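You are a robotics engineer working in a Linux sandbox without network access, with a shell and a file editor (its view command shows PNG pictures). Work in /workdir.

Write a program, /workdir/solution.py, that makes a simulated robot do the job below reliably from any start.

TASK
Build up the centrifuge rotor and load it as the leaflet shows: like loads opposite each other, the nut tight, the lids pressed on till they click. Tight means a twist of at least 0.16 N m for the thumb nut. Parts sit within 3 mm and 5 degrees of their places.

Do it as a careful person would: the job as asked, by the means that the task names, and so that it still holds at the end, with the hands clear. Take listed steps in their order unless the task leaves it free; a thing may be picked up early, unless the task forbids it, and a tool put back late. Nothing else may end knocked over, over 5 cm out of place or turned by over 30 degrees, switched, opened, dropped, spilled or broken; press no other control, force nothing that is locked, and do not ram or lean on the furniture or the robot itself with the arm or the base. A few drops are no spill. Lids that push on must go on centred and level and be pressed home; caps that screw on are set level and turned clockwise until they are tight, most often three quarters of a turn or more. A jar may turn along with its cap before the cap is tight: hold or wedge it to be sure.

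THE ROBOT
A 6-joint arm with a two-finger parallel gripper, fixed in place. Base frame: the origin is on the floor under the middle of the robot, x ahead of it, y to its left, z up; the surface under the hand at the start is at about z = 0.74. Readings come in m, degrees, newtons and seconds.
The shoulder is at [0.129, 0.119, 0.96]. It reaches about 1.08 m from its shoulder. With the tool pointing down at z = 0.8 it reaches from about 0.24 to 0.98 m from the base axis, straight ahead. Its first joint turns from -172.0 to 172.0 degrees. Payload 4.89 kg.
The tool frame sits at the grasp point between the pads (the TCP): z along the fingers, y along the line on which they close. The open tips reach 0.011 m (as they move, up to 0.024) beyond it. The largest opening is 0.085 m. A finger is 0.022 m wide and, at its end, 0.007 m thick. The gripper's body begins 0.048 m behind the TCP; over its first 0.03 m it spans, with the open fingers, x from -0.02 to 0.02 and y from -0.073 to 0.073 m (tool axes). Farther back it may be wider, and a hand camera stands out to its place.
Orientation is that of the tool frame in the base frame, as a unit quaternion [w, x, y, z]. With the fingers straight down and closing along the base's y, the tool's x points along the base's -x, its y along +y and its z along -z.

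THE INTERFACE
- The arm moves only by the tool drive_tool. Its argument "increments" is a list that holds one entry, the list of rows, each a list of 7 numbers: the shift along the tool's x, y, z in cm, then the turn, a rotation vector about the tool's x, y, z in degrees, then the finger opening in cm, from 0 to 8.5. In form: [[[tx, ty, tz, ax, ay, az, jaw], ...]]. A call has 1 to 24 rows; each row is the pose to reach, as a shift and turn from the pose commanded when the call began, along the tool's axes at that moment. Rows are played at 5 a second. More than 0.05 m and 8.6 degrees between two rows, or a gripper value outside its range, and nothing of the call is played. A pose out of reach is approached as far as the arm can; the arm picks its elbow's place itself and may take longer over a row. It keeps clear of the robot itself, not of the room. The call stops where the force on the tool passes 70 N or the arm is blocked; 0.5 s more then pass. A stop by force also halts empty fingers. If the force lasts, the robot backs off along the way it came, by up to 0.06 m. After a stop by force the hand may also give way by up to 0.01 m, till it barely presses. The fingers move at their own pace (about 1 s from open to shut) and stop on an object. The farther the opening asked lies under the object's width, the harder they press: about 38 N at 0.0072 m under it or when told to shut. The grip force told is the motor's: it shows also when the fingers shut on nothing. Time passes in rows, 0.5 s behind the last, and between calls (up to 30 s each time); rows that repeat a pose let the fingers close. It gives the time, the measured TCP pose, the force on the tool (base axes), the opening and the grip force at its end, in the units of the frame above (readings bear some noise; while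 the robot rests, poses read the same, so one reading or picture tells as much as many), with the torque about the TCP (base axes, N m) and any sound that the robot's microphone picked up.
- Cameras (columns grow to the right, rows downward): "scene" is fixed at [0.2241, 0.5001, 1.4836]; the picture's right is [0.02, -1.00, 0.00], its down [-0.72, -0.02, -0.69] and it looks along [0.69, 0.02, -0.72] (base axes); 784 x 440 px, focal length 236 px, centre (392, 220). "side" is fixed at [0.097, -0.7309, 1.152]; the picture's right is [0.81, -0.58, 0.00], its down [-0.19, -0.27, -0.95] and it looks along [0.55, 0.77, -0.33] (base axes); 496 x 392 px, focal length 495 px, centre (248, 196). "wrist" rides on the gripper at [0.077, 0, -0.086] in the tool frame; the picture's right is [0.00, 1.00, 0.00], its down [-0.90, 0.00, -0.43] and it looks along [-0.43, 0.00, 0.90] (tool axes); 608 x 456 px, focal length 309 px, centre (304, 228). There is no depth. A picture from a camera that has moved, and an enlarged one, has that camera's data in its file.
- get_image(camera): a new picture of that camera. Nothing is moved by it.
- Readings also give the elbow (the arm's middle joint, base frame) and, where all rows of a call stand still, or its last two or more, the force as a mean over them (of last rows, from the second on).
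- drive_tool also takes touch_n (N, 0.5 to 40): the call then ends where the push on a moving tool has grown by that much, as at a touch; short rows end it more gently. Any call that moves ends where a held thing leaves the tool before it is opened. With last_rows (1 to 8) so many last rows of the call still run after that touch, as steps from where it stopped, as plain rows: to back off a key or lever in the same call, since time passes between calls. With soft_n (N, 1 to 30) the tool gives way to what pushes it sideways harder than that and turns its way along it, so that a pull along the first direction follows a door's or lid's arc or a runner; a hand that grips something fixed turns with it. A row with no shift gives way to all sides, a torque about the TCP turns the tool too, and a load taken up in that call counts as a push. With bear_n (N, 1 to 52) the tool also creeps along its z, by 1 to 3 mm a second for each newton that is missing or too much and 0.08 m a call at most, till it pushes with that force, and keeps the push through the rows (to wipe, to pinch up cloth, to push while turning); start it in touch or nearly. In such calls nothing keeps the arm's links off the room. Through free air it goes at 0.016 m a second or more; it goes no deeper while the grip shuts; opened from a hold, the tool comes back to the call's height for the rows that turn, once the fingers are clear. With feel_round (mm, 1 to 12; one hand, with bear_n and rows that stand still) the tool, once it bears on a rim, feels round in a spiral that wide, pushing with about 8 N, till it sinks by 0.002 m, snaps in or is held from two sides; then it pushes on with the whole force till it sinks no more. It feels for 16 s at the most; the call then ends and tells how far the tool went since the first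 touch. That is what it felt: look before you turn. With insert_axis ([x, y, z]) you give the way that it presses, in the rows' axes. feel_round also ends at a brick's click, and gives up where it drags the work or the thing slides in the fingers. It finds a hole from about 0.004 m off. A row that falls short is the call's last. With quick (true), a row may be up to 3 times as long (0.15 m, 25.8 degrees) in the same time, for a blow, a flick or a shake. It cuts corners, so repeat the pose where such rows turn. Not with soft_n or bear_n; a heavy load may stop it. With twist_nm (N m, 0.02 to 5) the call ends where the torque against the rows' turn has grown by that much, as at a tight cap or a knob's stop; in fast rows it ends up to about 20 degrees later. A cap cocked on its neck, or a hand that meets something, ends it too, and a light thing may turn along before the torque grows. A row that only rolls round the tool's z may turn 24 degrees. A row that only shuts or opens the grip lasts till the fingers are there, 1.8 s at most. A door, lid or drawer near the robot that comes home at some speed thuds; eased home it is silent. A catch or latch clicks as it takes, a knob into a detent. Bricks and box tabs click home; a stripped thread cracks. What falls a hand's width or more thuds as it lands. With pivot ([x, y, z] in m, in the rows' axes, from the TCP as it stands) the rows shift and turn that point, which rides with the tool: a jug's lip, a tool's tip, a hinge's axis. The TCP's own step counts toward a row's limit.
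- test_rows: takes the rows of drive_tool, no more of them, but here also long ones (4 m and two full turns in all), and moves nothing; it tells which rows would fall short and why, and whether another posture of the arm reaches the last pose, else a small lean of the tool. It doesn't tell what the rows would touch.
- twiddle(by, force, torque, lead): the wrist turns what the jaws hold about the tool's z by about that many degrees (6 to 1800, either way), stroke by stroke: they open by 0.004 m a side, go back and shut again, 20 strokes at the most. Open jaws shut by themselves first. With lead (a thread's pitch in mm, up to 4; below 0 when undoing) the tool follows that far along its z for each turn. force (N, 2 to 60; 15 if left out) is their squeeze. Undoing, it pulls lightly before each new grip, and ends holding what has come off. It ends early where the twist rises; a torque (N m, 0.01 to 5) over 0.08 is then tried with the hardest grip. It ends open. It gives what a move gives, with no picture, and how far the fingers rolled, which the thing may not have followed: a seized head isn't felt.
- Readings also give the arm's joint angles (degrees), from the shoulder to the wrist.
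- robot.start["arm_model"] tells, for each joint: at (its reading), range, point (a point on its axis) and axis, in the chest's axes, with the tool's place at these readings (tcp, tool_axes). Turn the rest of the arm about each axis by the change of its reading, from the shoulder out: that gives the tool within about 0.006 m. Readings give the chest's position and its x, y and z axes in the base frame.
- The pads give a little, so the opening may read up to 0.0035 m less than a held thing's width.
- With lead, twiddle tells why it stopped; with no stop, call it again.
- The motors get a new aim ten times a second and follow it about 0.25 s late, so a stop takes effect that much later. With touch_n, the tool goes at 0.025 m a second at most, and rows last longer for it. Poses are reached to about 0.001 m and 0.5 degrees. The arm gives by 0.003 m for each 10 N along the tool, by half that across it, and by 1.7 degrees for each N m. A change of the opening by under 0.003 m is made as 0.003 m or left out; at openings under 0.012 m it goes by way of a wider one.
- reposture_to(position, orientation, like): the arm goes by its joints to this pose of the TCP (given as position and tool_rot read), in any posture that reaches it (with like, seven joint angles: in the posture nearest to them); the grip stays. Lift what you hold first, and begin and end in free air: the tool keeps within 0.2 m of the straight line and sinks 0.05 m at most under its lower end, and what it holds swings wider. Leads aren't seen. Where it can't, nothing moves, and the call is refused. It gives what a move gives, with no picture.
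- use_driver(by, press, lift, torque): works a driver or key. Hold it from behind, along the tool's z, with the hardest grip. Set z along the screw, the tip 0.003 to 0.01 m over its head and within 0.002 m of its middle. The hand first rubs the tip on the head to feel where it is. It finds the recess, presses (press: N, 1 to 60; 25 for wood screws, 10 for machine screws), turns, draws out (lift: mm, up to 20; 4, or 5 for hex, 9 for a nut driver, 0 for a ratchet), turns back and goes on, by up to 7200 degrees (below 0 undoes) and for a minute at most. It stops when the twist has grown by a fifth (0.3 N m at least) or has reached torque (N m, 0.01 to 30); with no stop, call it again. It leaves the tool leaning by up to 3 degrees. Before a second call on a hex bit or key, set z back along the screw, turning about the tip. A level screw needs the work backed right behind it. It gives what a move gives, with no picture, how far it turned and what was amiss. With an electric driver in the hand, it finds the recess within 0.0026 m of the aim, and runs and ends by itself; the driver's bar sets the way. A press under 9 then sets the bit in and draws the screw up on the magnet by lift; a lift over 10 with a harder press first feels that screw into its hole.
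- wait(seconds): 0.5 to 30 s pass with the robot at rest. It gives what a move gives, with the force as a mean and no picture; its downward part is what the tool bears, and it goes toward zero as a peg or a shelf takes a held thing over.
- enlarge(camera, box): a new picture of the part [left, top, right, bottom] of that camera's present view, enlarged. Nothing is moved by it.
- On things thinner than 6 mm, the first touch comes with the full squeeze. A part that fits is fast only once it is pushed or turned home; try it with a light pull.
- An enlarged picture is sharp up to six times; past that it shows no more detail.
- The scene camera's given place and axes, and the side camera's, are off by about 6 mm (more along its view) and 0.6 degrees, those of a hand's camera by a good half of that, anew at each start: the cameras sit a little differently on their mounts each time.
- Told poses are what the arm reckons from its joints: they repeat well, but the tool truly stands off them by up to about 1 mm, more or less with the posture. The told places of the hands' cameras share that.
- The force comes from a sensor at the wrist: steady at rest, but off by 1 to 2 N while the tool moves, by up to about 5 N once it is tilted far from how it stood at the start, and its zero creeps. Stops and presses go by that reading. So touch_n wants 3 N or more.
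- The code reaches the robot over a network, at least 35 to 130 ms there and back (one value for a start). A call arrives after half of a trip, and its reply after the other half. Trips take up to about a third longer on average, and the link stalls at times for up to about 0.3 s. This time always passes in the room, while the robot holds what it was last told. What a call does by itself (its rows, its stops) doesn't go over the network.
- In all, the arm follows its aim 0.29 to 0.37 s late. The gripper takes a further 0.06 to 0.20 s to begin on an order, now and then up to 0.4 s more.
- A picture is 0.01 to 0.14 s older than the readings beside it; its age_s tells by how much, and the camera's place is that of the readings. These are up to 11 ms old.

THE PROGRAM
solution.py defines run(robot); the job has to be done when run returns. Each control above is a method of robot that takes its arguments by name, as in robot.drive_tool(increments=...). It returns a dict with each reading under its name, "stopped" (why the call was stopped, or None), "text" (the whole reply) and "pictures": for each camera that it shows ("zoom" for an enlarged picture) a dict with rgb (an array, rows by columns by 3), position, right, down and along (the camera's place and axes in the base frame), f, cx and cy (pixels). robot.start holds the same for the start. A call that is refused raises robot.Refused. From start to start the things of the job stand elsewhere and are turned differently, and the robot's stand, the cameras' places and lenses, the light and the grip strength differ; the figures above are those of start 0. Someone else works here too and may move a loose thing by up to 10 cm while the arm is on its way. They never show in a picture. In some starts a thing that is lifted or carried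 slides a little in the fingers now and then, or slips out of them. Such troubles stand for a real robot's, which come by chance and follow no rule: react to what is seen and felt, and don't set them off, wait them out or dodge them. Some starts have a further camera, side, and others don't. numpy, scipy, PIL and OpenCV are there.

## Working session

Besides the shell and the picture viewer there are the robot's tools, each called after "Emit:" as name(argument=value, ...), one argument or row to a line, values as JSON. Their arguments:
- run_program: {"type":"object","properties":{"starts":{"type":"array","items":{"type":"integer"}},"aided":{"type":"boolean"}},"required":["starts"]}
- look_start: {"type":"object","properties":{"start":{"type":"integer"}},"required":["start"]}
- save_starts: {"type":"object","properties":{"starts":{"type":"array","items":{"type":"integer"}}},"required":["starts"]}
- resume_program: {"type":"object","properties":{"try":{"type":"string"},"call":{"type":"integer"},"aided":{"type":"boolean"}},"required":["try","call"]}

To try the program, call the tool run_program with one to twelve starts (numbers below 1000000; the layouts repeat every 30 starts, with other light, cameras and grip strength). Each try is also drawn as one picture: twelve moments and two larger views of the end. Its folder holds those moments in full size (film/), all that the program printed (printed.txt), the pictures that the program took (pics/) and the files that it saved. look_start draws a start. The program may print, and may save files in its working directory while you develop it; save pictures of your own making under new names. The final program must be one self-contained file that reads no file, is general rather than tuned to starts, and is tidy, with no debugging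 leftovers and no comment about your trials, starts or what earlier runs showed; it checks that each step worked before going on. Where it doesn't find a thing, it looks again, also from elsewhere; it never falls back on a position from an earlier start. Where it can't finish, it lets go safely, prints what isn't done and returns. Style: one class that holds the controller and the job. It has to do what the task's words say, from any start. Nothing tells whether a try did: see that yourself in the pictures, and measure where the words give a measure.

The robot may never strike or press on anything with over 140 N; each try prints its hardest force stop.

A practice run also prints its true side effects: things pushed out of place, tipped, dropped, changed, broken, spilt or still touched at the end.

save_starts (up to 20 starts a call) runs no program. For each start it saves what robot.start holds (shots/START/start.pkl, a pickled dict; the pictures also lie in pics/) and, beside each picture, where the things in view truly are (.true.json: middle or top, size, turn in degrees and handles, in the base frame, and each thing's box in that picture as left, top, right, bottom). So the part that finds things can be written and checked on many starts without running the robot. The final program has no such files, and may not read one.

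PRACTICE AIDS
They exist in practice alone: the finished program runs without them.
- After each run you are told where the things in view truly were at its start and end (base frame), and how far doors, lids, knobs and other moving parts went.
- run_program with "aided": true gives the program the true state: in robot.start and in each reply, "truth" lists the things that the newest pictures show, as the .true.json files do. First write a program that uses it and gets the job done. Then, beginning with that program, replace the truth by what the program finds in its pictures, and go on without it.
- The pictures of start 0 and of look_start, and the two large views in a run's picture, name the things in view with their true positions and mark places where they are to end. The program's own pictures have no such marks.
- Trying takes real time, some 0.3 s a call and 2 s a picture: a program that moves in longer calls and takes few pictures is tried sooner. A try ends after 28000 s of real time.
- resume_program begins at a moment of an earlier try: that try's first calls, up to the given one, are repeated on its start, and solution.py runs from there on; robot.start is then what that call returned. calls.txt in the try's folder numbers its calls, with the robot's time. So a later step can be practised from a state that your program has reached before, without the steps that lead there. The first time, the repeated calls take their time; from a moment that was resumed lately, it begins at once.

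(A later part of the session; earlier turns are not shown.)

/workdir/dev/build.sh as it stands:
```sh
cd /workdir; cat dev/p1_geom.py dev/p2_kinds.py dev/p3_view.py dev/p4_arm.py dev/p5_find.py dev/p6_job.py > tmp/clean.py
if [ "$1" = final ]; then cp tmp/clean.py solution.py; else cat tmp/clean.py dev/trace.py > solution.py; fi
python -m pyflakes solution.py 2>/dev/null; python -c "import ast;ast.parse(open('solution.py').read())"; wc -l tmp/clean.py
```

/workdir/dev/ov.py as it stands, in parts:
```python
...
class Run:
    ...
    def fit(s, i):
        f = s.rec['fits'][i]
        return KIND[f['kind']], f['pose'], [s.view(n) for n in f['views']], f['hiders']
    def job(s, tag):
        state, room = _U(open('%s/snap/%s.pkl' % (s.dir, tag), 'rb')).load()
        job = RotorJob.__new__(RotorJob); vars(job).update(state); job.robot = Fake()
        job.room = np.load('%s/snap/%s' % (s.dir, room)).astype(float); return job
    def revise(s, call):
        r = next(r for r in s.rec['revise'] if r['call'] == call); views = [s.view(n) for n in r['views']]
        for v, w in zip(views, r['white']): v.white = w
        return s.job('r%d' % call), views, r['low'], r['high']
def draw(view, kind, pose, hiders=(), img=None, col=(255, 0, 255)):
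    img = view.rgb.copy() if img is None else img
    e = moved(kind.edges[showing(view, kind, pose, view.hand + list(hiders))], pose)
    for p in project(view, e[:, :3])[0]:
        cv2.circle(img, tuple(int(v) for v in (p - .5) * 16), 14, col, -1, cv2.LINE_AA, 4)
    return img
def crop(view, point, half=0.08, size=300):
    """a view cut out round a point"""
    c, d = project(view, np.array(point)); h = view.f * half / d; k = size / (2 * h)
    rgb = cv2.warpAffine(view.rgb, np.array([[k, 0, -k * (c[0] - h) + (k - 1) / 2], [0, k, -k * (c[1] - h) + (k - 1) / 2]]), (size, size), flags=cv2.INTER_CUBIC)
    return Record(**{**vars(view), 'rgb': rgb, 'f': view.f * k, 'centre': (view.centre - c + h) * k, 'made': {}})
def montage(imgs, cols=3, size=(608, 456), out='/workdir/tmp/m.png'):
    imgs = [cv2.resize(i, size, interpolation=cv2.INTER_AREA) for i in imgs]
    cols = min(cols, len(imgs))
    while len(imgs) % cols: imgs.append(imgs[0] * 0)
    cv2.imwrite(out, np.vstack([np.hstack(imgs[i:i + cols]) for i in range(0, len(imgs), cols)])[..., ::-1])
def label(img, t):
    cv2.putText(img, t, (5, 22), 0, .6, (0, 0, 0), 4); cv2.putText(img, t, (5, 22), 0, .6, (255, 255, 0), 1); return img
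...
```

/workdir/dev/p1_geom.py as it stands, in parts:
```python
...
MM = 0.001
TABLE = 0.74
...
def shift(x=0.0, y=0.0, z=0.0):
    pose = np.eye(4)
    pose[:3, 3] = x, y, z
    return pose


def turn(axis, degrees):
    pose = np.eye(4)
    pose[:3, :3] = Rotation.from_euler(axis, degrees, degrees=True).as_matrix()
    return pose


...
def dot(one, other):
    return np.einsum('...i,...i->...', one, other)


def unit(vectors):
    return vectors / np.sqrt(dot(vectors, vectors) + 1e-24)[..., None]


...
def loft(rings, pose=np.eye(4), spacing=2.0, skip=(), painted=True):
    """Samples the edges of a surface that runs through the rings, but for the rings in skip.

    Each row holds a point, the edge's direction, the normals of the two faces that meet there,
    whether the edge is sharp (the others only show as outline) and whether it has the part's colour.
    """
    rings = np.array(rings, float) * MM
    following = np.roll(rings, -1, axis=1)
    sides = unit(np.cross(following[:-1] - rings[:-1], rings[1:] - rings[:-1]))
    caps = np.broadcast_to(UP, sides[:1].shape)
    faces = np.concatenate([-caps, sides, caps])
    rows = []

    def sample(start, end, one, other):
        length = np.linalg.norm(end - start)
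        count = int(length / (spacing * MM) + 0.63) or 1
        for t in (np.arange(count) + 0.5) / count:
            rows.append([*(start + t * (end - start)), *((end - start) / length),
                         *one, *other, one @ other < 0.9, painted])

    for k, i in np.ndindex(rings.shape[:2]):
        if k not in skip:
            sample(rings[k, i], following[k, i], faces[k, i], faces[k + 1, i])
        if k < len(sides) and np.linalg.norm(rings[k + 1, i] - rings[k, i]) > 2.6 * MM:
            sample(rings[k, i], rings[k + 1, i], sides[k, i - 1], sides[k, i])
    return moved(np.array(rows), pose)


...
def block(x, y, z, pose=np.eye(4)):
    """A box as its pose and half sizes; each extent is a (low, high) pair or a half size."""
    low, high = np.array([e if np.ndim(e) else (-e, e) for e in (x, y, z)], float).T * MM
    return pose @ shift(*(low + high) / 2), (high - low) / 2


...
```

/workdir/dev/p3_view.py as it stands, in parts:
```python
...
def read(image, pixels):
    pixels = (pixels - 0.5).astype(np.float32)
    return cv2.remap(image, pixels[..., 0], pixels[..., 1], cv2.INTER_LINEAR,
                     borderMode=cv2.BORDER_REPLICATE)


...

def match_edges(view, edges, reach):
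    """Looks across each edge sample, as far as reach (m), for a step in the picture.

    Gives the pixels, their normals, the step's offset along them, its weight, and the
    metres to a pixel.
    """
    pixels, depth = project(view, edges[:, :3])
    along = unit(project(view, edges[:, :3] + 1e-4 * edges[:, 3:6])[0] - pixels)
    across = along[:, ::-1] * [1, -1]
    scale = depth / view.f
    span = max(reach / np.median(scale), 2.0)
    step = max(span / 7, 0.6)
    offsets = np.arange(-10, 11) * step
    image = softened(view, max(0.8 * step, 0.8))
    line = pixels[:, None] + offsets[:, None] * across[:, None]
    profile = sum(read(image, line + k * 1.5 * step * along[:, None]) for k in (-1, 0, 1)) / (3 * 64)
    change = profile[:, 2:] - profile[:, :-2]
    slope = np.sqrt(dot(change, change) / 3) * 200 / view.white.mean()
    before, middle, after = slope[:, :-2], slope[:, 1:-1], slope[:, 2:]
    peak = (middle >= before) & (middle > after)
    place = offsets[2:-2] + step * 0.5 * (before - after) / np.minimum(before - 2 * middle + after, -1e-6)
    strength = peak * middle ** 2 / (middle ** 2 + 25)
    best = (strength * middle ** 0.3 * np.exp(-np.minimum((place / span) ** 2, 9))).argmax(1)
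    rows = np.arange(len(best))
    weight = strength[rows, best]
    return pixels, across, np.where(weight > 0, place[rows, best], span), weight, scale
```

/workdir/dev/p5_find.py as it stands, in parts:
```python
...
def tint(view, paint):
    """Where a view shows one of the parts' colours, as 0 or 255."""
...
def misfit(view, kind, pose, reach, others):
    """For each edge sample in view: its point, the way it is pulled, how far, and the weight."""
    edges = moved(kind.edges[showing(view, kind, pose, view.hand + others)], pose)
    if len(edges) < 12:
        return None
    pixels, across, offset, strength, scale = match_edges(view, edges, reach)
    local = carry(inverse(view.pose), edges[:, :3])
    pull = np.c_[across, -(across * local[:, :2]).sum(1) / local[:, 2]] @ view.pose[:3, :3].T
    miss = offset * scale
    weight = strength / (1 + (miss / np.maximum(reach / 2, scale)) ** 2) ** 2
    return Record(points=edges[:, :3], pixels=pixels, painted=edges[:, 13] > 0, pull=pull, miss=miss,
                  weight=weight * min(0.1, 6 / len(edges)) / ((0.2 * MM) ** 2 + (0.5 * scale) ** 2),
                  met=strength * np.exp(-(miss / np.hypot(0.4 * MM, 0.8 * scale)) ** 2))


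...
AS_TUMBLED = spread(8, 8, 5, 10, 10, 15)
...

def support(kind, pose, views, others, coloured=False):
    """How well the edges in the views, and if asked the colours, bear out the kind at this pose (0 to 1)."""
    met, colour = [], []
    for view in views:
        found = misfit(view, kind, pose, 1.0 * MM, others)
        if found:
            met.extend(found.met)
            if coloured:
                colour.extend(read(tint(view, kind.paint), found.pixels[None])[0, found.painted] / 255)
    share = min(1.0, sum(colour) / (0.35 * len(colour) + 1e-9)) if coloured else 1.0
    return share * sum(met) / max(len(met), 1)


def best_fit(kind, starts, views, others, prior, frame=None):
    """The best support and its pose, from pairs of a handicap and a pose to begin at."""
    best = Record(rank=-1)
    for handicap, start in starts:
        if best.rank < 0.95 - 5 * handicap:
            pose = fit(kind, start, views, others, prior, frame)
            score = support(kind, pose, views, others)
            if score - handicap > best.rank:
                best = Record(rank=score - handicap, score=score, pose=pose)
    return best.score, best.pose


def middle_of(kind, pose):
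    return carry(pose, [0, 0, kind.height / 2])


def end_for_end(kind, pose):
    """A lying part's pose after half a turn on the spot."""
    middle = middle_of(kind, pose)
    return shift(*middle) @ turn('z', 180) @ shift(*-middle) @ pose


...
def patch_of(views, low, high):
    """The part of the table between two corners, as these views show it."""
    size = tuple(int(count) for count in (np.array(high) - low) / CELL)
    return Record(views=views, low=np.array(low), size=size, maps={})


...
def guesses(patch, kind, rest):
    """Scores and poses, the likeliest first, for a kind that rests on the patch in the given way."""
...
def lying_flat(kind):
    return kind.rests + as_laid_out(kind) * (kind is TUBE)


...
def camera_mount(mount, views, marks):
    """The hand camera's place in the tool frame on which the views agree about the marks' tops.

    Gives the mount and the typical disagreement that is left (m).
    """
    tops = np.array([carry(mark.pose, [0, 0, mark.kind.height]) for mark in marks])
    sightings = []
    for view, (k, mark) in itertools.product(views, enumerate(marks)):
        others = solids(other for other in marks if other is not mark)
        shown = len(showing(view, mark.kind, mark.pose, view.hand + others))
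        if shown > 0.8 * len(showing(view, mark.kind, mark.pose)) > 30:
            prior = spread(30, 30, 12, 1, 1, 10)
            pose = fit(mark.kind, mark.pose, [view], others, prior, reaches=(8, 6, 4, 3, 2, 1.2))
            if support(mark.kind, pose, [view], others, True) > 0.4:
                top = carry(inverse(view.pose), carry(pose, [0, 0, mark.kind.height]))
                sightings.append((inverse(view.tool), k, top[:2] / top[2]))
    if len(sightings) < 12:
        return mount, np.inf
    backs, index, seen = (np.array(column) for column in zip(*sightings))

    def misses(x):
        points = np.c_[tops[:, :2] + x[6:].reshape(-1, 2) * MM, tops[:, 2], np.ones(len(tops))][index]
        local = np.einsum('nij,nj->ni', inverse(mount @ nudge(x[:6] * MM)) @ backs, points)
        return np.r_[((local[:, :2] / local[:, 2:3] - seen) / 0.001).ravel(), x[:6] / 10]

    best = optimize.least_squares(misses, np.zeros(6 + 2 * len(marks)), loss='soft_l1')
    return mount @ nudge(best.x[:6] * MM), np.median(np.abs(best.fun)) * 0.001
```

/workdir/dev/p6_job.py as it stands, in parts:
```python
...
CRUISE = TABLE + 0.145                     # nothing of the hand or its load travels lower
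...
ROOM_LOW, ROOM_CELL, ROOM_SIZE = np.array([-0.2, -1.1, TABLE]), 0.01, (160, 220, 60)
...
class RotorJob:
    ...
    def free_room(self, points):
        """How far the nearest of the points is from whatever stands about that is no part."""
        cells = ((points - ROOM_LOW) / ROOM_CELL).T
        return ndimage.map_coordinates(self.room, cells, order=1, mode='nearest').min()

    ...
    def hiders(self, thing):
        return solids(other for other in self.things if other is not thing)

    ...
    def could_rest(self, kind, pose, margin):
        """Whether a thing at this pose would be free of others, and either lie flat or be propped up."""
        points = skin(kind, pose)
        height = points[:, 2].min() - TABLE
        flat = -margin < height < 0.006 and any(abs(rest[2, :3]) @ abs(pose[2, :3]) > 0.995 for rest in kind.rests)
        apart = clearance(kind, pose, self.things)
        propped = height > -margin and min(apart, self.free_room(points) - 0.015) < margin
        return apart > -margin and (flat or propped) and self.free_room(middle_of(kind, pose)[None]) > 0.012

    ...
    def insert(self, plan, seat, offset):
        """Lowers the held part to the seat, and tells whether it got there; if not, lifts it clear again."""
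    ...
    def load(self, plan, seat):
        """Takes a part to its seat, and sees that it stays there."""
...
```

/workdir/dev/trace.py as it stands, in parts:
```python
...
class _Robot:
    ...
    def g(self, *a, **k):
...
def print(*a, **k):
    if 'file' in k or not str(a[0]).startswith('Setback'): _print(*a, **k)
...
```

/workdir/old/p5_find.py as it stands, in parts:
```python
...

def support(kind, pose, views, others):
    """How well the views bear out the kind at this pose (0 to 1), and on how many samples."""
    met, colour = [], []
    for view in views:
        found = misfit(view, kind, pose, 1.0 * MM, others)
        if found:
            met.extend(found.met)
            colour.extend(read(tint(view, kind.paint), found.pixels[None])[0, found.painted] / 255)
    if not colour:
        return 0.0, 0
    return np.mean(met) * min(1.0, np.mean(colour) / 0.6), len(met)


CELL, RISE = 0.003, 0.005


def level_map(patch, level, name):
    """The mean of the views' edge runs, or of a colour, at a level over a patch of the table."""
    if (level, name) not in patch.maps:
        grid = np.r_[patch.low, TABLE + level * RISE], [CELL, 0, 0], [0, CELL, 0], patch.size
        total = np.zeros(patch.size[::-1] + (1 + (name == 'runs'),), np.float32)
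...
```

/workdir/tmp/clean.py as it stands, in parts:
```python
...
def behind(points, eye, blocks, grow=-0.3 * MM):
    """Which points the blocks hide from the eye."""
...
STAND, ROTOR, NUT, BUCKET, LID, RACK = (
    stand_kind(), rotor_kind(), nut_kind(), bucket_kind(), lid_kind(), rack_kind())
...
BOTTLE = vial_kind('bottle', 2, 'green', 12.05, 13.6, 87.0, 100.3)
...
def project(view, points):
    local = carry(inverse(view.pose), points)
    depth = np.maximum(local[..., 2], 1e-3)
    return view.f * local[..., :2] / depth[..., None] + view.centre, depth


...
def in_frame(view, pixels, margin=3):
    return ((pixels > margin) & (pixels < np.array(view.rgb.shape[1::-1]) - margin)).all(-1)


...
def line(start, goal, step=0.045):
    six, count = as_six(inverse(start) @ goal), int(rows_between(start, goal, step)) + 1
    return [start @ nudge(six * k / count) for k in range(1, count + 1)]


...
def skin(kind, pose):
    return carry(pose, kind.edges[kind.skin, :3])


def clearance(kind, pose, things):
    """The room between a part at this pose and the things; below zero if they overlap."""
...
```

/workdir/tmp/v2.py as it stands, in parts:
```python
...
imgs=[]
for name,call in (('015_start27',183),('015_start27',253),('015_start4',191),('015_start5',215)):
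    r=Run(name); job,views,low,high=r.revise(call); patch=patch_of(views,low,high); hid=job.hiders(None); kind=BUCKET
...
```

View /workdir/tmp/m.png

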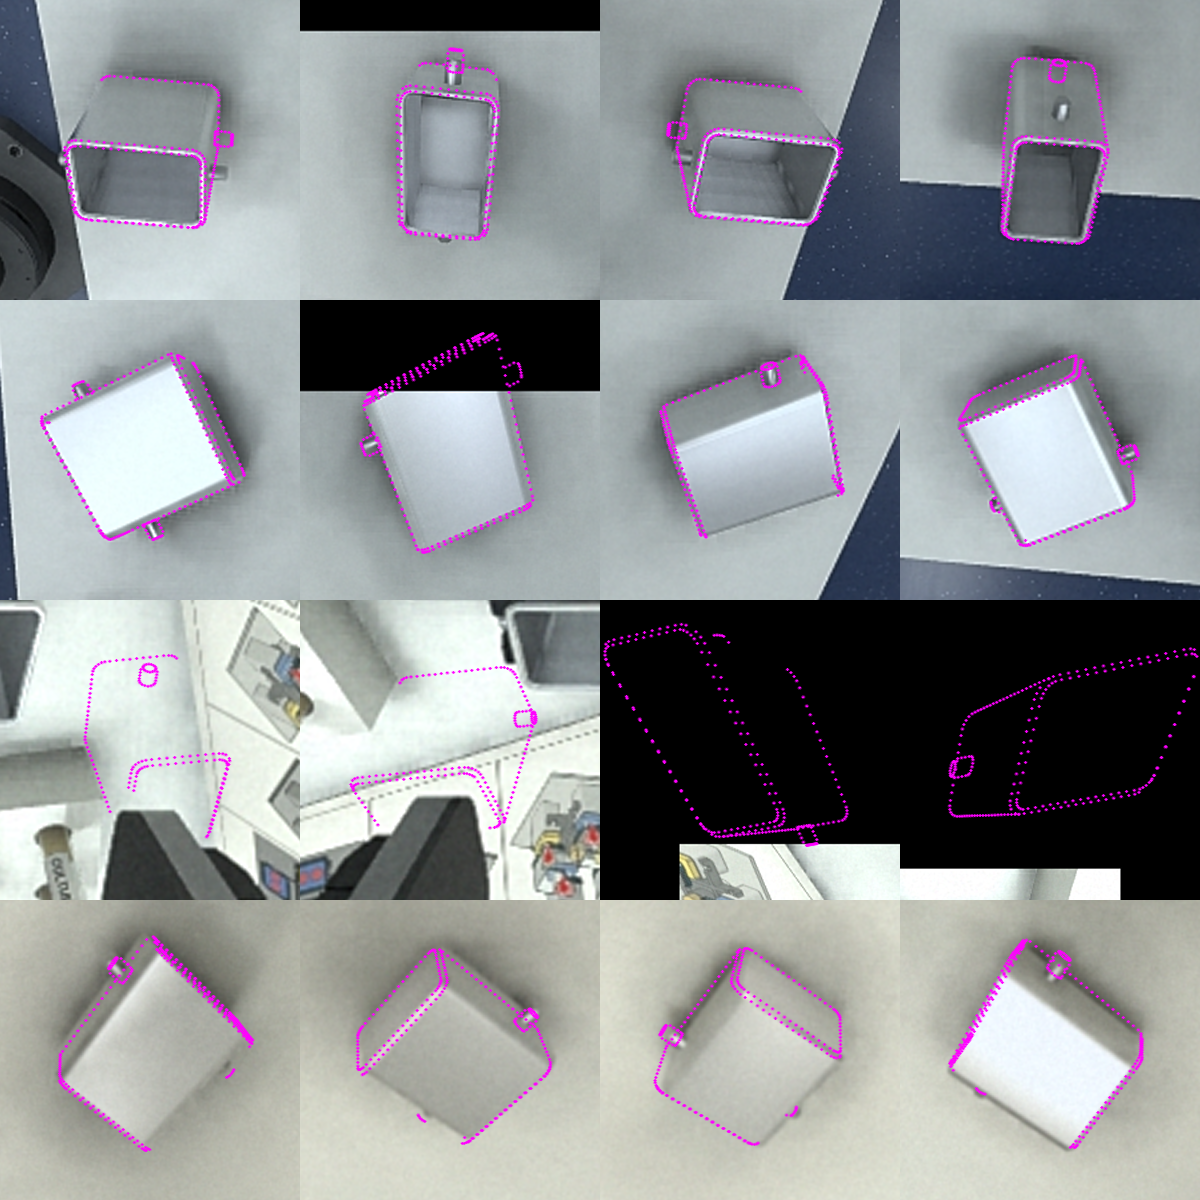

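```bash
cd /workdir && python - <<'E'
def edit(p,*pairs):
    s=open(p).read()
    for a,b in pairs:
        assert s.count(a)==1,(s.count(a),a); s=s.replace(a,b)
    open(p,'w').write(s)
open('dev/ed.py','w').write('''def edit(p,*pairs):
    p='/workdir/dev/'+p; s=open(p).read()
    for a,b in pairs:
        assert s.count(a)==1,(s.count(a),a); s=s.replace(a,b)
    open(p,'w').write(s)
def between(p,a,b,new):
    p='/workdir/dev/'+p; s=open(p).read(); i=s.index(a); j=s.index(b,i+1) if b else len(s)
    open(p,'w').write(s[:i]+new+s[j:])
''')
edit('dev/p1_geom.py',
('''    whether the edge is sharp (the others only show as outline) and whether it has the part's colour.''',
'''    whether the edge is sharp (the others only show as outline), whether it has the part's colour,
    and the length that the sample stands for.'''),
("one @ other < 0.9, painted])","one @ other < 0.9, painted, length / count])"))
edit('dev/p3_view.py',
('''    profile = sum(read(image, line + k * 1.5 * step * along[:, None]) for k in (-1, 0, 1)) / (3 * 64)
    change = profile[:, 2:] - profile[:, :-2]
    slope = np.sqrt(dot(change, change) / 3) * 200 / view.white.mean()
''','''    tracks = [read(image, line + k * 2 * step * along[:, None]) * (1.8 / view.white.mean()) for k in (-1, 0, 1)]
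    profile = sum(tracks) / 3
    change, drift = profile[:, 2:] - profile[:, :-2], (tracks[2] - tracks[0])[:, 2:-2]
    slope = np.sqrt(dot(change, change))
    faint = FAINT[0] + FAINT[1] * np.percentile(slope, 25)
'''),
('''    strength = peak * middle ** 2 / (middle ** 2 + 25)''','''    strength = peak * middle ** 2 / (middle ** 2 + faint ** 2 + FAINT[2] * dot(drift, drift))'''),
('''def match_edges(''','''FAINT = [1.0, 2.0, 1.0]


def match_edges('''))
edit('dev/p5_find.py',
('''    weight = strength / (1 + (miss / np.maximum(reach / 2, scale)) ** 2) ** 2
    return Record(points=edges[:, :3], pixels=pixels, painted=edges[:, 13] > 0, pull=pull, miss=miss,
                  weight=weight * min(0.1, 6 / len(edges)) / ((0.2 * MM) ** 2 + (0.5 * scale) ** 2),
''','''    length = edges[:, 14] * np.linalg.norm(np.cross(edges[:, 3:6], unit(edges[:, :3] - view.pose[:3, 3])), axis=1)
    weight = strength * length / max(0.02, length.sum() / 6) / (1 + (miss / np.maximum(reach / 2, scale)) ** 2) ** 2
    return Record(points=edges[:, :3], pixels=pixels, painted=edges[:, 13] > 0, pull=pull, miss=miss, length=length,
                  weight=weight / ((0.2 * MM) ** 2 + (0.5 * scale) ** 2),
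'''))
s=open('dev/p5_find.py').read(); a=s.index('def support'); b=s.index('def best_fit')
s=s[:a]+'''def support(kind, pose, views, others):
    """The share of the kind's edges, at this pose, that the views show."""
    return evidence(kind, pose, views, others, False)[0]


def evidence(kind, pose, views, others, coloured=True):
    """The support, less if the colour is wrong, and the length of edge that is met beyond mere chance."""
    met = length = shown = painted = 1e-9
    for view in views:
        found = misfit(view, kind, pose, 1.0 * MM, others)
        if found:
            met, length = met + found.met @ found.length, length + found.length.sum()
            if coloured:
                shown += read(tint(view, kind.paint), found.pixels[None])[0] / 255 @ (found.painted * found.length)
                painted += found.painted @ found.length
    met *= min(1.0, shown / (0.35 * painted))
    return met / (length + 0.001), met - 0.25 * length


'''+s[b:]
s=s.replace("support(mark.kind, pose, [view], others, True) > 0.4","evidence(mark.kind, pose, [view], others)[0] > 0.4")
open('dev/p5_find.py','w').write(s)
E
sh dev/build.sh
cat > tmp/ev.py <<'E'
import sys; sys.path.insert(0,'dev')
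from ov import *
import os
def T(x,y,yaw,kind,k): 
    r=kind.rests[k]; return shift(x*MM,y*MM,TABLE+r[2,3])@turn('z',yaw)@np.block([[r[:3,:3],np.zeros((3,1))],[np.zeros((1,3)),1]])
CASES=[('015_start27',183,BUCKET,T(794.7,88,134,BUCKET,0)),('015_start27',207,BUCKET,T(853,-86,11,BUCKET,0)),('015_start27',253,BUCKET,T(936.6,154.4,-106,BUCKET,1)),
 ('015_start4',191,BUCKET,T(539.3,363.6,168,BUCKET,0)),('015_start4',310,BUCKET,T(539.3,363.6,168,BUCKET,0)),('015_start5',215,BUCKET,T(520,573.6,148,BUCKET,1)),('015_start5',281,BUCKET,T(520,573.6,148,BUCKET,1)),
 ('015_start1',412,BOTTLE,T(745,61.1,15,BOTTLE,1)),('015_start11',519,LID,T(360.1,-168.7,-4,LID,1)),('015_start4',739,LID,T(551.3,-277.3,164,LID,1))]
def same(kind,a,b,tol=.006): return np.linalg.norm(middle_of(kind,a)-middle_of(kind,b))<tol and a[:3,2]@b[:3,2]>.97 and (not kind.period or abs(a[:3,0]@b[:3,0])>.97)
data=[]
for name,call,kind,true in CASES:
    r=Run(name); job,views,low,high=r.revise(call); hid=job.hiders(None)
    f='tmp/cand_%s_%d.pkl'%(name,call)
    if not os.path.exists(f):
        patch=patch_of(views,low,high); c=[]
        for rest in lying_flat(kind):
            for score,pose in itertools.islice((g for g in guesses(patch,kind,rest) if job.could_rest(kind,g[1],.008)),10):
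                for start in [pose]+[end_for_end(kind,pose)]*int(abs(pose[2,2])<.5):
                    c.append((score,fit(kind,start,views,hid,AS_TUMBLED,reaches=(5,4,3,2,1.5))))
        pickle.dump(c,open(f,'wb'))
    c=pickle.load(open(f,'rb'))
    for v in views: v.made={}
    data.append((name,call,kind,fit(kind,true,views,hid),views,hid,c))
    print(name,call,'true guess',[round(float(s),2) for s,p in c if same(kind,p,true)],'rank',[sorted([-x[0] for x in c]).index(-s) for s,p in c if same(kind,p,true)][:1])
for F in ([5,0,0],[2.5,0,0],[2.5,0,1],[1,2,1],[1,2,3],[.5,2,1],[1,4,1],[1,4,3]):
    clean.FAINT[:]=F; out=[]
    for name,call,kind,true,views,hid,c in data:
        t=evidence(kind,true,views,hid)
        e=[(evidence(kind,p,views,hid),np.linalg.norm(middle_of(kind,p)-middle_of(kind,true))<.025) for s,p in c if not same(kind,p,true)]
        near=max([x[1] for x,n in e if n],default=0); far=max([x[0] for x,n in e if not n and x[1]>0],default=0)
        out.append('%.2f/%.2f %.2f'%(t[0],far,near/t[1]))
        for v in views: v.made={k:x for k,x in v.made.items() if len(views)<9}
    print(F,' | '.join(out))
E
time python tmp/ev.py
```

```text
1531 tmp/clean.py
015_start27 183 true guess [0.39] rank [1]
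015_start27 207 true guess [0.38] rank [1]
015_start27 253 true guess [0.32] rank [0]
015_start4 191 true guess [] rank []
015_start4 310 true guess [0.38] rank [1]
015_start5 215 true guess [0.28] rank [0]
015_start5 281 true guess [] rank []
015_start1 412 true guess [0.24] rank [1]
015_start11 519 true guess [0.31] rank [0]
015_start4 739 true guess [0.19] rank [0]
[5, 0, 0] 0.60/0.27 0.60 | 0.57/0.27 0.59 | 0.58/0.00 1.12 | 0.52/0.37 -0.07 | 0.52/0.37 0.53 | 0.46/0.00 0.45 | 0.35/0.41 0.00 | 0.49/0.66 -0.89 | 0.69/0.00 -0.12 | 0.61/0.30 -0.71
[2.5, 0, 0] 0.63/0.34 0.62 | 0.62/0.34 0.60 | 0.64/0.29 1.11 | 0.56/0.42 0.11 | 0.58/0.41 0.54 | 0.53/0.00 0.57 | 0.43/0.45 0.00 | 0.54/0.70 -0.74 | 0.76/0.30 0.01 | 0.68/0.35 -0.58
[2.5, 0, 1] 0.58/0.27 0.61 | 0.56/0.28 0.61 | 0.56/0.26 1.15 | 0.51/0.36 -0.02 | 0.49/0.39 0.54 | 0.46/0.00 0.46 | 0.35/0.35 0.00 | 0.45/0.62 -1.09 | 0.71/0.26 -0.10 | 0.61/0.30 -0.69
[1, 2, 1] 0.56/0.27 0.60 | 0.55/0.26 0.61 | 0.54/0.27 1.17 | 0.49/0.36 -0.01 | 0.47/0.39 0.53 | 0.45/0.00 0.44 | 0.32/0.34 0.00 | 0.42/0.61 -1.28 | 0.70/0.26 -0.09 | 0.59/0.31 -0.73
[1, 2, 3] 0.52/0.00 0.60 | 0.51/0.00 0.60 | 0.50/0.00 1.20 | 0.45/0.34 -0.14 | 0.41/0.37 0.51 | 0.41/0.00 0.34 | 0.28/0.31 0.00 | 0.36/0.54 -1.88 | 0.66/0.00 -0.16 | 0.54/0.27 -0.87
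[0.5, 2, 1] 0.57/0.28 0.60 | 0.56/0.27 0.61 | 0.55/0.28 1.17 | 0.50/0.37 0.03 | 0.48/0.40 0.53 | 0.46/0.00 0.46 | 0.33/0.34 0.00 | 0.42/0.61 -1.24 | 0.71/0.27 -0.06 | 0.60/0.32 -0.71
[1, 4, 1] 0.53/0.25 0.58 | 0.52/0.00 0.59 | 0.50/0.00 1.20 | 0.46/0.34 -0.12 | 0.42/0.38 0.51 | 0.40/0.00 0.31 | 0.25/0.30 0.00 | 0.37/0.57 -1.84 | 0.65/0.00 -0.16 | 0.53/0.29 -0.89
[1, 4, 3] 0.49/0.00 0.58 | 0.48/0.00 0.59 | 0.46/0.00 1.23 | 0.42/0.32 -0.25 | 0.38/0.36 0.49 | 0.37/0.00 0.18 | 0.23/0.28 -0.00 | 0.32/0.51 -2.88 | 0.61/0.00 -0.23 | 0.49/0.26 -1.04
real	2m44.171s
user	2m49.269s
sys	0m6.563s
```

```bash
cd /workdir && cat > tmp/v3.py <<'E'
exec(open('tmp/ev.py').read().split("data=[]")[0])
imgs=[]
for name,call,kind,true in [CASES[2],CASES[3],CASES[6],CASES[7]]:
    r=Run(name); job,views,low,high=r.revise(call); hid=job.hiders(None); c=pickle.load(open('tmp/cand_%s_%d.pkl'%(name,call),'rb'))
    print(name,call,np.round(low,2),np.round(high,2),job.could_rest(kind,true,.008),np.round(evidence(kind,fit(kind,true,views,hid),views,hid),2))
    e=sorted([(evidence(kind,p,views,hid),s,p) for s,p in c],key=lambda x:-x[0][1])
    for x in e[:3]: print('   ',np.round(x[0],2),'%.2f'%x[1],P(x[2]))
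    if call in (191,281):
        patch=patch_of(views,low,high)
        g=list(guesses(patch,kind,kind.rests[call==281])); print('   guesses',[(i,round(float(s),2),job.could_rest(kind,p,.008)) for i,(s,p) in enumerate(g) if np.linalg.norm(middle_of(kind,p)-middle_of(kind,true))<.01],[round(float(s),2) for s,p in g[:12]],len(g))
    if call==253:
        imgs+=[draw(crop(v,middle_of(kind,e[0][2]),.06),kind,e[0][2],hid) for v in views]
montage(imgs,4,(300,300))
E
python tmp/v3.py; grep -h -B3 -A1 "slipped" runs/015_start{1,4,5,27}/log.txt | grep "take ->\|slipped\|left the\|search" | cut -c1-150
```

```text
015_start27 253 [ 0.72 -0.15] [1.2  0.33] True [0.54 0.46]
    [0.52 0.53] 0.32 [872.6 173.0 17.1|74 t87.5]
    [0.56 0.48] 0.32 [936.6 154.9 17.9|-106 t89.7]
    [0.27 0.03] 0.11 [934.8 251.2 26.9|-17 t95.9]
015_start4 191 [0.31 0.06] [0.79 0.54] False [0.49 0.8 ]
    [0.36 0.06] 0.16 [547.6 170.3 24.2|78 t93.9]
    [0.36 0.05] 0.21 [581.0 292.9 24.3|-105 t91.6]
    [0.34 0.05] 0.21 [516.4 309.8 23.0|75 t91.0]
   guesses [(0, 0.36, np.False_)] [0.36, 0.33, 0.24, 0.23, 0.23, 0.23, 0.22, 0.22, 0.22, 0.22, 0.22, 0.22] 60
015_start5 281 [-0.1  -0.95] [1.3  1.05] False [0.32 0.31]
    [0.34 0.41] 0.28 [1059.5 499.4 6.3|96 t8.0]
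    [0.29 0.15] 0.28 [1044.6 509.6 -0.0|94 t5.3]
    [0.28 0.11] 0.23 [953.9 799.7 24.5|-0 t95.0]
   guesses [(4, 0.33, np.False_)] [0.39, 0.35, 0.34, 0.34, 0.33, 0.33, 0.32, 0.31, 0.28, 0.26, 0.26, 0.25] 60
015_start1 412 [ 0.47 -0.11] [0.95 0.37] True [0.42 0.17]
    [0.47 0.22] 0.24 [745.1 61.2 11.8|15 t89.7]
    [0.61 0.07] 0.50 [878.6 -61.7 -0.9|-3 t1.6]
    [ 0.   -0.22] 0.24 [770.5 -36.2 12.7|-166 t90.0]
1116  397     take -> width 27.1 clock 758.5
1119  398       . drive z 253.4 [-1.2, 0.4, -0.2] [-0.06, -0.16, 0.01] 0.0173 stopped in row 8: the held thing left the tool; the commande {'heard': '
1119  398       !! travel the bottle slipped out of the fingers clock 760.7
 674  176     take -> width 40.0 clock 422.4
 681  177       . drive z 233.3 [0.7, 0.3, 0.4] [-0.06, 0.12, 0.01] 0.0304 stopped in row 17: the held thing left the tool; the command {'heard': 'thu
 681  177       !! travel the bucket slipped out of the fingers clock 426.3
 660  201      . drive z 119.9 [0.0, -0.1, -0.3] [0.01, -0.02, -0.03] 0.03 stopped in row 3: the held thing left the tool; the commande 
 660  201      !! take the bucket slipped out of the fingers clock 466.4
 289   78      . drive z 82.2 [-0.1, 0.0, -1.1] [-0.15, -0.2, -0.04] 0.0226 stopped in row 3: the held thing left the tool; the commande 
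 289   78      !! take the rotor slipped out of the fingers clock 127.5
 770  192     take -> width 40.0 clock 477.8
 772  193       . drive z 220.5 [0.4, -0.6, 0.6] [0.08, 0.03, 0.0] 0.03 stopped in row 5: the held thing left the tool; the commande {'heard': 'thud'}
 772  193       !! travel the bucket slipped out of the fingers clock 479.4
 870  238     take -> width 40.0 clock 554.0
 871  239       . drive z 218.2 [0.6, -0.6, 1.0] [0.07, 0.07, 0.01] 0.0303 stopped in row 4: the held thing left the tool; the commande 
 871  239       !! travel the bucket slipped out of the fingers clock 555.2
```

View /workdir/tmp/m.png

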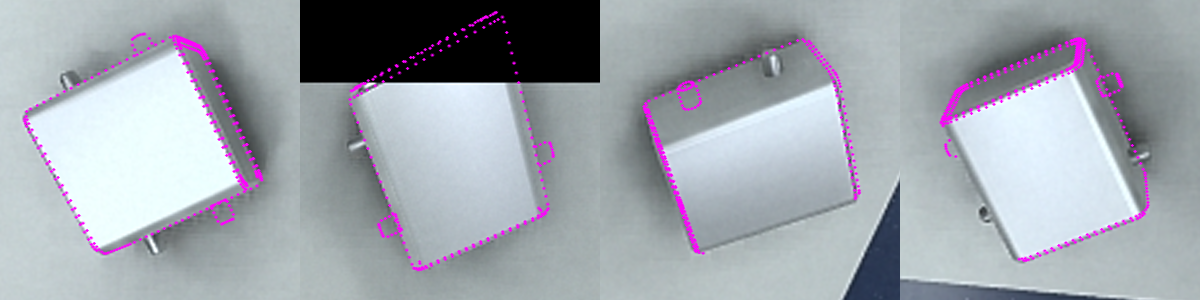

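```bash
cd /workdir && cat > tmp/v3.py <<'E'
exec(open('tmp/ev.py').read().split("data=[]")[0])
imgs=[]
for name,call,kind,true in [CASES[3],CASES[6],CASES[5]]:
    r=Run(name); job,views,low,high=r.revise(call)
    print(name,call,clearance(kind,true,job.things),job.free_room(middle_of(kind,true)[None]),[(t.kind.name,P(t.pose),round(clearance(kind,true,[t]),4)) for t in job.things if clearance(kind,true,[t])<.01])
for name,tag in (('015_start4','r191'),('015_start5','r281'),('015_start5','r215'),('015_start11','r519'),('015_start27','r253'),('015_start1','r412')):
    job=Run(name).job(tag); h=(job.room<.005).sum(2); im=np.dstack([np.clip(h*10+60*(h>0),0,255)]*3).astype(np.uint8)
    im=cv2.resize(im,None,fx=3,fy=3,interpolation=0)
    for t in job.things:
        pts=((skin(t.kind,t.pose)-ROOM_LOW)/ROOM_CELL*3+1)[:,1::-1].astype(np.int32); cv2.polylines(im,[cv2.convexHull(pts)],1,(0,255,0))
    imgs.append(label(np.ascontiguousarray(im[::-1,::-1]),name+tag))
montage(imgs,3,(500,364))
E
python tmp/v3.py
```

```text
015_start4 191 0.005093722711461888 0.0033487152099608243 [('stand', '[532.1 240.3 -0.0|76 t0.1]', np.float64(0.0051))]
015_start5 281 0.05 0.010539055195951962 []
015_start5 215 0.05 0.39345502661512877 []
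```

View /workdir/tmp/m.png

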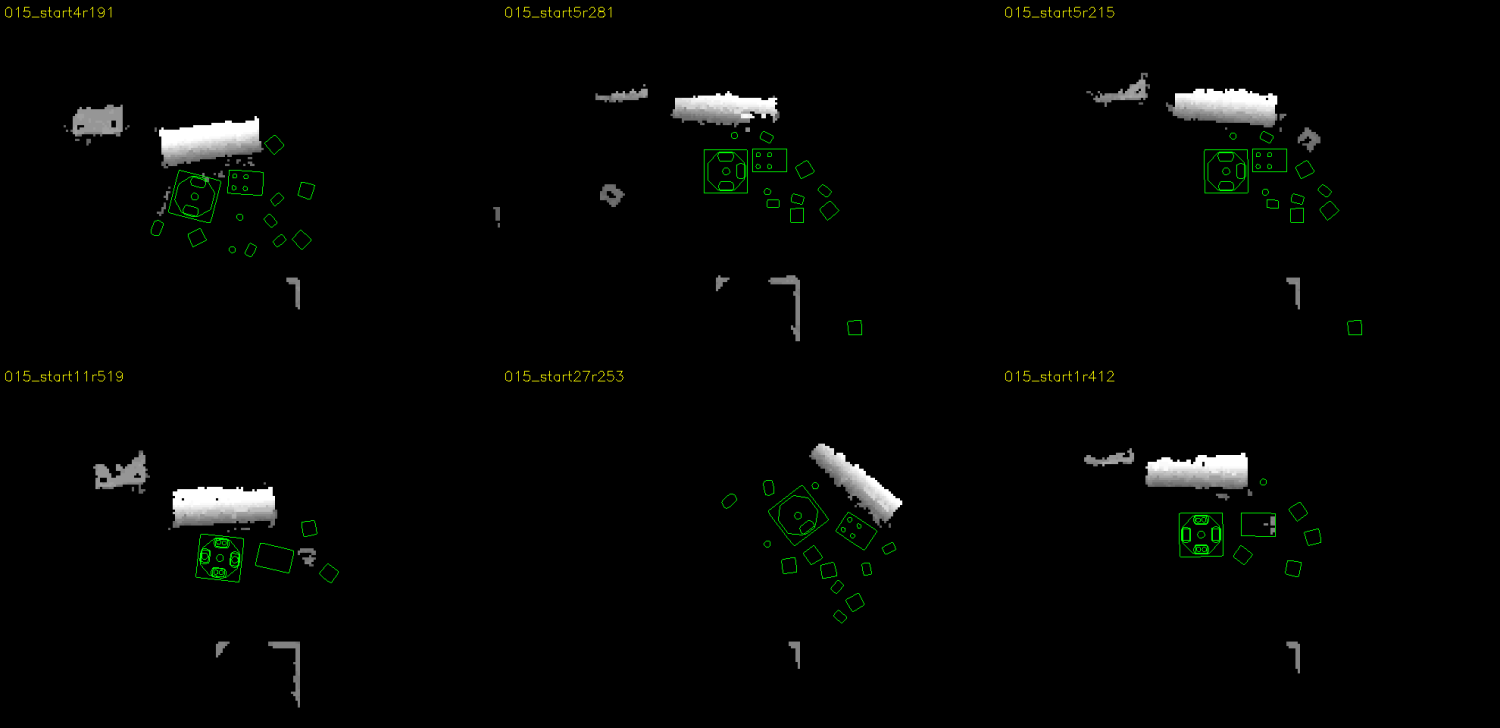

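```bash
cd /workdir && python - <<'E'
import sys; sys.path.insert(0,'dev')
from ed import *
edit('p5_find.py',
('''    return Record(points=edges[:, :3], pixels=pixels, painted=edges[:, 13] > 0, pull=pull, miss=miss, length=length,
                  weight=weight / ((0.2 * MM) ** 2 + (0.5 * scale) ** 2),
                  met=strength * np.exp(-(miss / np.hypot(0.4 * MM, 0.8 * scale)) ** 2))
''','''    blur = np.hypot(0.4 * MM, 0.8 * scale)
    return Record(points=edges[:, :3], pixels=pixels, across=across, painted=edges[:, 13] > 0, length=length,
                  pull=pull, miss=miss, weight=4 * weight / blur ** 2, scale=scale, blur=blur,
                  met=strength * np.exp(-(miss / blur) ** 2))


def distinct_length(found):
    """The length that each sample stands for, shared out where several edges fall on one line."""
    apart = (found.pixels[:, None] - found.pixels) * found.scale[:, None, None]
    across = dot(apart, found.across[:, None])
    along = np.sqrt(np.abs(dot(apart, apart) - across ** 2))
    near = np.exp(-(across / (2 * found.blur[:, None])) ** 2) * np.maximum(0, 1 - along / 0.006)
    return found.length / np.maximum(1, near @ found.length / 0.006)
'''))
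between('p5_find.py','def evidence','def best_fit','''def evidence(kind, pose, views, others, coloured=True):
    """The support, less if the colour is wrong, and the length of edge that is met beyond mere chance."""
    met = total = shown = painted = 1e-9
    for view in views:
        found = misfit(view, kind, pose, 1.0 * MM, others)
        if found:
            length = distinct_length(found)
            met, total = met + found.met @ length, total + length.sum()
            if coloured:
                shown += read(tint(view, kind.paint), found.pixels[None])[0] / 255 @ (found.painted * length)
                painted += found.painted @ length
    met *= min(1.0, shown / (0.35 * painted))
    return met / (total + 0.001), met - 0.2 * total


''')
edit('p6_job.py',('''        propped = height > -margin and min(apart, self.free_room(points) - 0.015) < margin
        return apart > -margin and (flat or propped) and self.free_room(middle_of(kind, pose)[None]) > 0.012''',
'''        overhead = np.r_[middle_of(kind, pose)[:2], CRUISE]
        return min(apart, height) > -margin and (flat or apart < margin) and self.free_room(overhead[None]) > 0.01'''),
("flat = -margin < height < 0.006 and","flat = height < 0.006 and"))
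E
sh dev/build.sh; rm tmp/cand*
python - <<'E'
s=open('/workdir/tmp/ev.py').read()
s=s.replace("([5,0,0],[2.5,0,0],[2.5,0,1],[1,2,1],[1,2,3],[.5,2,1],[1,4,1],[1,4,3])","([2.5,0,1],[1,2,1],[1,2,3],[1,1,2])")
s=s.replace("far=max([x[0] for x,n in e if not n and x[1]>0],default=0)","far=max([x[1] for x,n in e if not n],default=0)")
s=s.replace("'%.2f/%.2f %.2f'%(t[0],far,near/t[1])","'%.2f %.2f n%.1f f%.1f'%(t[0],t[1],near/t[1],far/t[1])")
open('/workdir/tmp/ev.py','w').write(s)
E
time python tmp/ev.py
cat > tmp/v4.py <<'E'
import sys; sys.path.insert(0,'dev')
from ov import *
imgs=[]
for name,call,pt in (('015_start11',69,(.575,-.23,.76)),('015_start5',70,(.79,-.255,.76))):
    r=Run(name); job,views,low,high=r.revise(call)
    vs=[v for v in views if in_frame(v,project(v,np.array(pt))[0],20) and not behind(np.array([pt]),v.pose[:3,3],v.hand)[0]]
    imgs+=[crop(v,pt,.09).rgb for v in vs[::max(1,len(vs)//5)][:5]]
montage(imgs,5,(260,260))
E
python tmp/v4.py
```

```text
1542 tmp/clean.py
015_start27 183 true guess [0.39] rank [1]
015_start27 207 true guess [0.38] rank [1]
015_start27 253 true guess [0.32] rank [0]
015_start4 191 true guess [0.36] rank [1]
015_start4 310 true guess [0.38] rank [1]
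015_start5 215 true guess [0.28] rank [0]
015_start5 281 true guess [0.33] rank [9]
015_start1 412 true guess [0.24] rank [1]
015_start11 519 true guess [0.31] rank [0]
015_start4 739 true guess [0.19] rank [0]
[2.5, 0, 1] 0.58 0.66 n0.9 f0.1 | 0.60 0.70 n0.8 f0.1 | 0.58 0.48 n0.8 f0.0 | 0.53 0.57 n0.7 f0.1 | 0.51 0.87 n0.8 f0.4 | 0.50 0.39 n0.4 f0.0 | 0.34 0.51 n1.2 f0.7 | 0.46 0.22 n-0.7 f0.4 | 0.71 0.86 n0.0 f0.0 | 0.62 0.79 n-0.5 f0.2
[1, 2, 1] 0.56 0.63 n0.9 f0.1 | 0.58 0.67 n0.8 f0.1 | 0.56 0.46 n0.8 f0.1 | 0.51 0.55 n0.7 f0.1 | 0.48 0.81 n0.8 f0.5 | 0.49 0.37 n0.4 f0.0 | 0.31 0.39 n1.2 f0.8 | 0.43 0.20 n-0.8 f0.4 | 0.70 0.84 n0.0 f0.0 | 0.60 0.75 n-0.5 f0.3
[1, 2, 3] 0.52 0.55 n0.9 f0.0 | 0.54 0.59 n0.8 f0.1 | 0.51 0.40 n0.8 f0.0 | 0.46 0.46 n0.7 f0.1 | 0.43 0.64 n0.8 f0.3 | 0.44 0.31 n0.3 f-0.0 | 0.27 0.26 n1.4 f0.7 | 0.38 0.16 n-1.0 f0.4 | 0.65 0.76 n-0.0 f-0.0 | 0.54 0.65 n-0.6 f0.2
[1, 1, 2] 0.55 0.61 n0.9 f0.1 | 0.57 0.65 n0.8 f0.1 | 0.55 0.44 n0.8 f0.1 | 0.50 0.52 n0.7 f0.1 | 0.47 0.77 n0.8 f0.4 | 0.48 0.36 n0.4 f0.0 | 0.31 0.41 n1.3 f0.7 | 0.42 0.19 n-0.8 f0.4 | 0.69 0.83 n0.0 f0.0 | 0.59 0.74 n-0.5 f0.3
real	2m26.782s
user	2m33.063s
sys	0m4.127s
```

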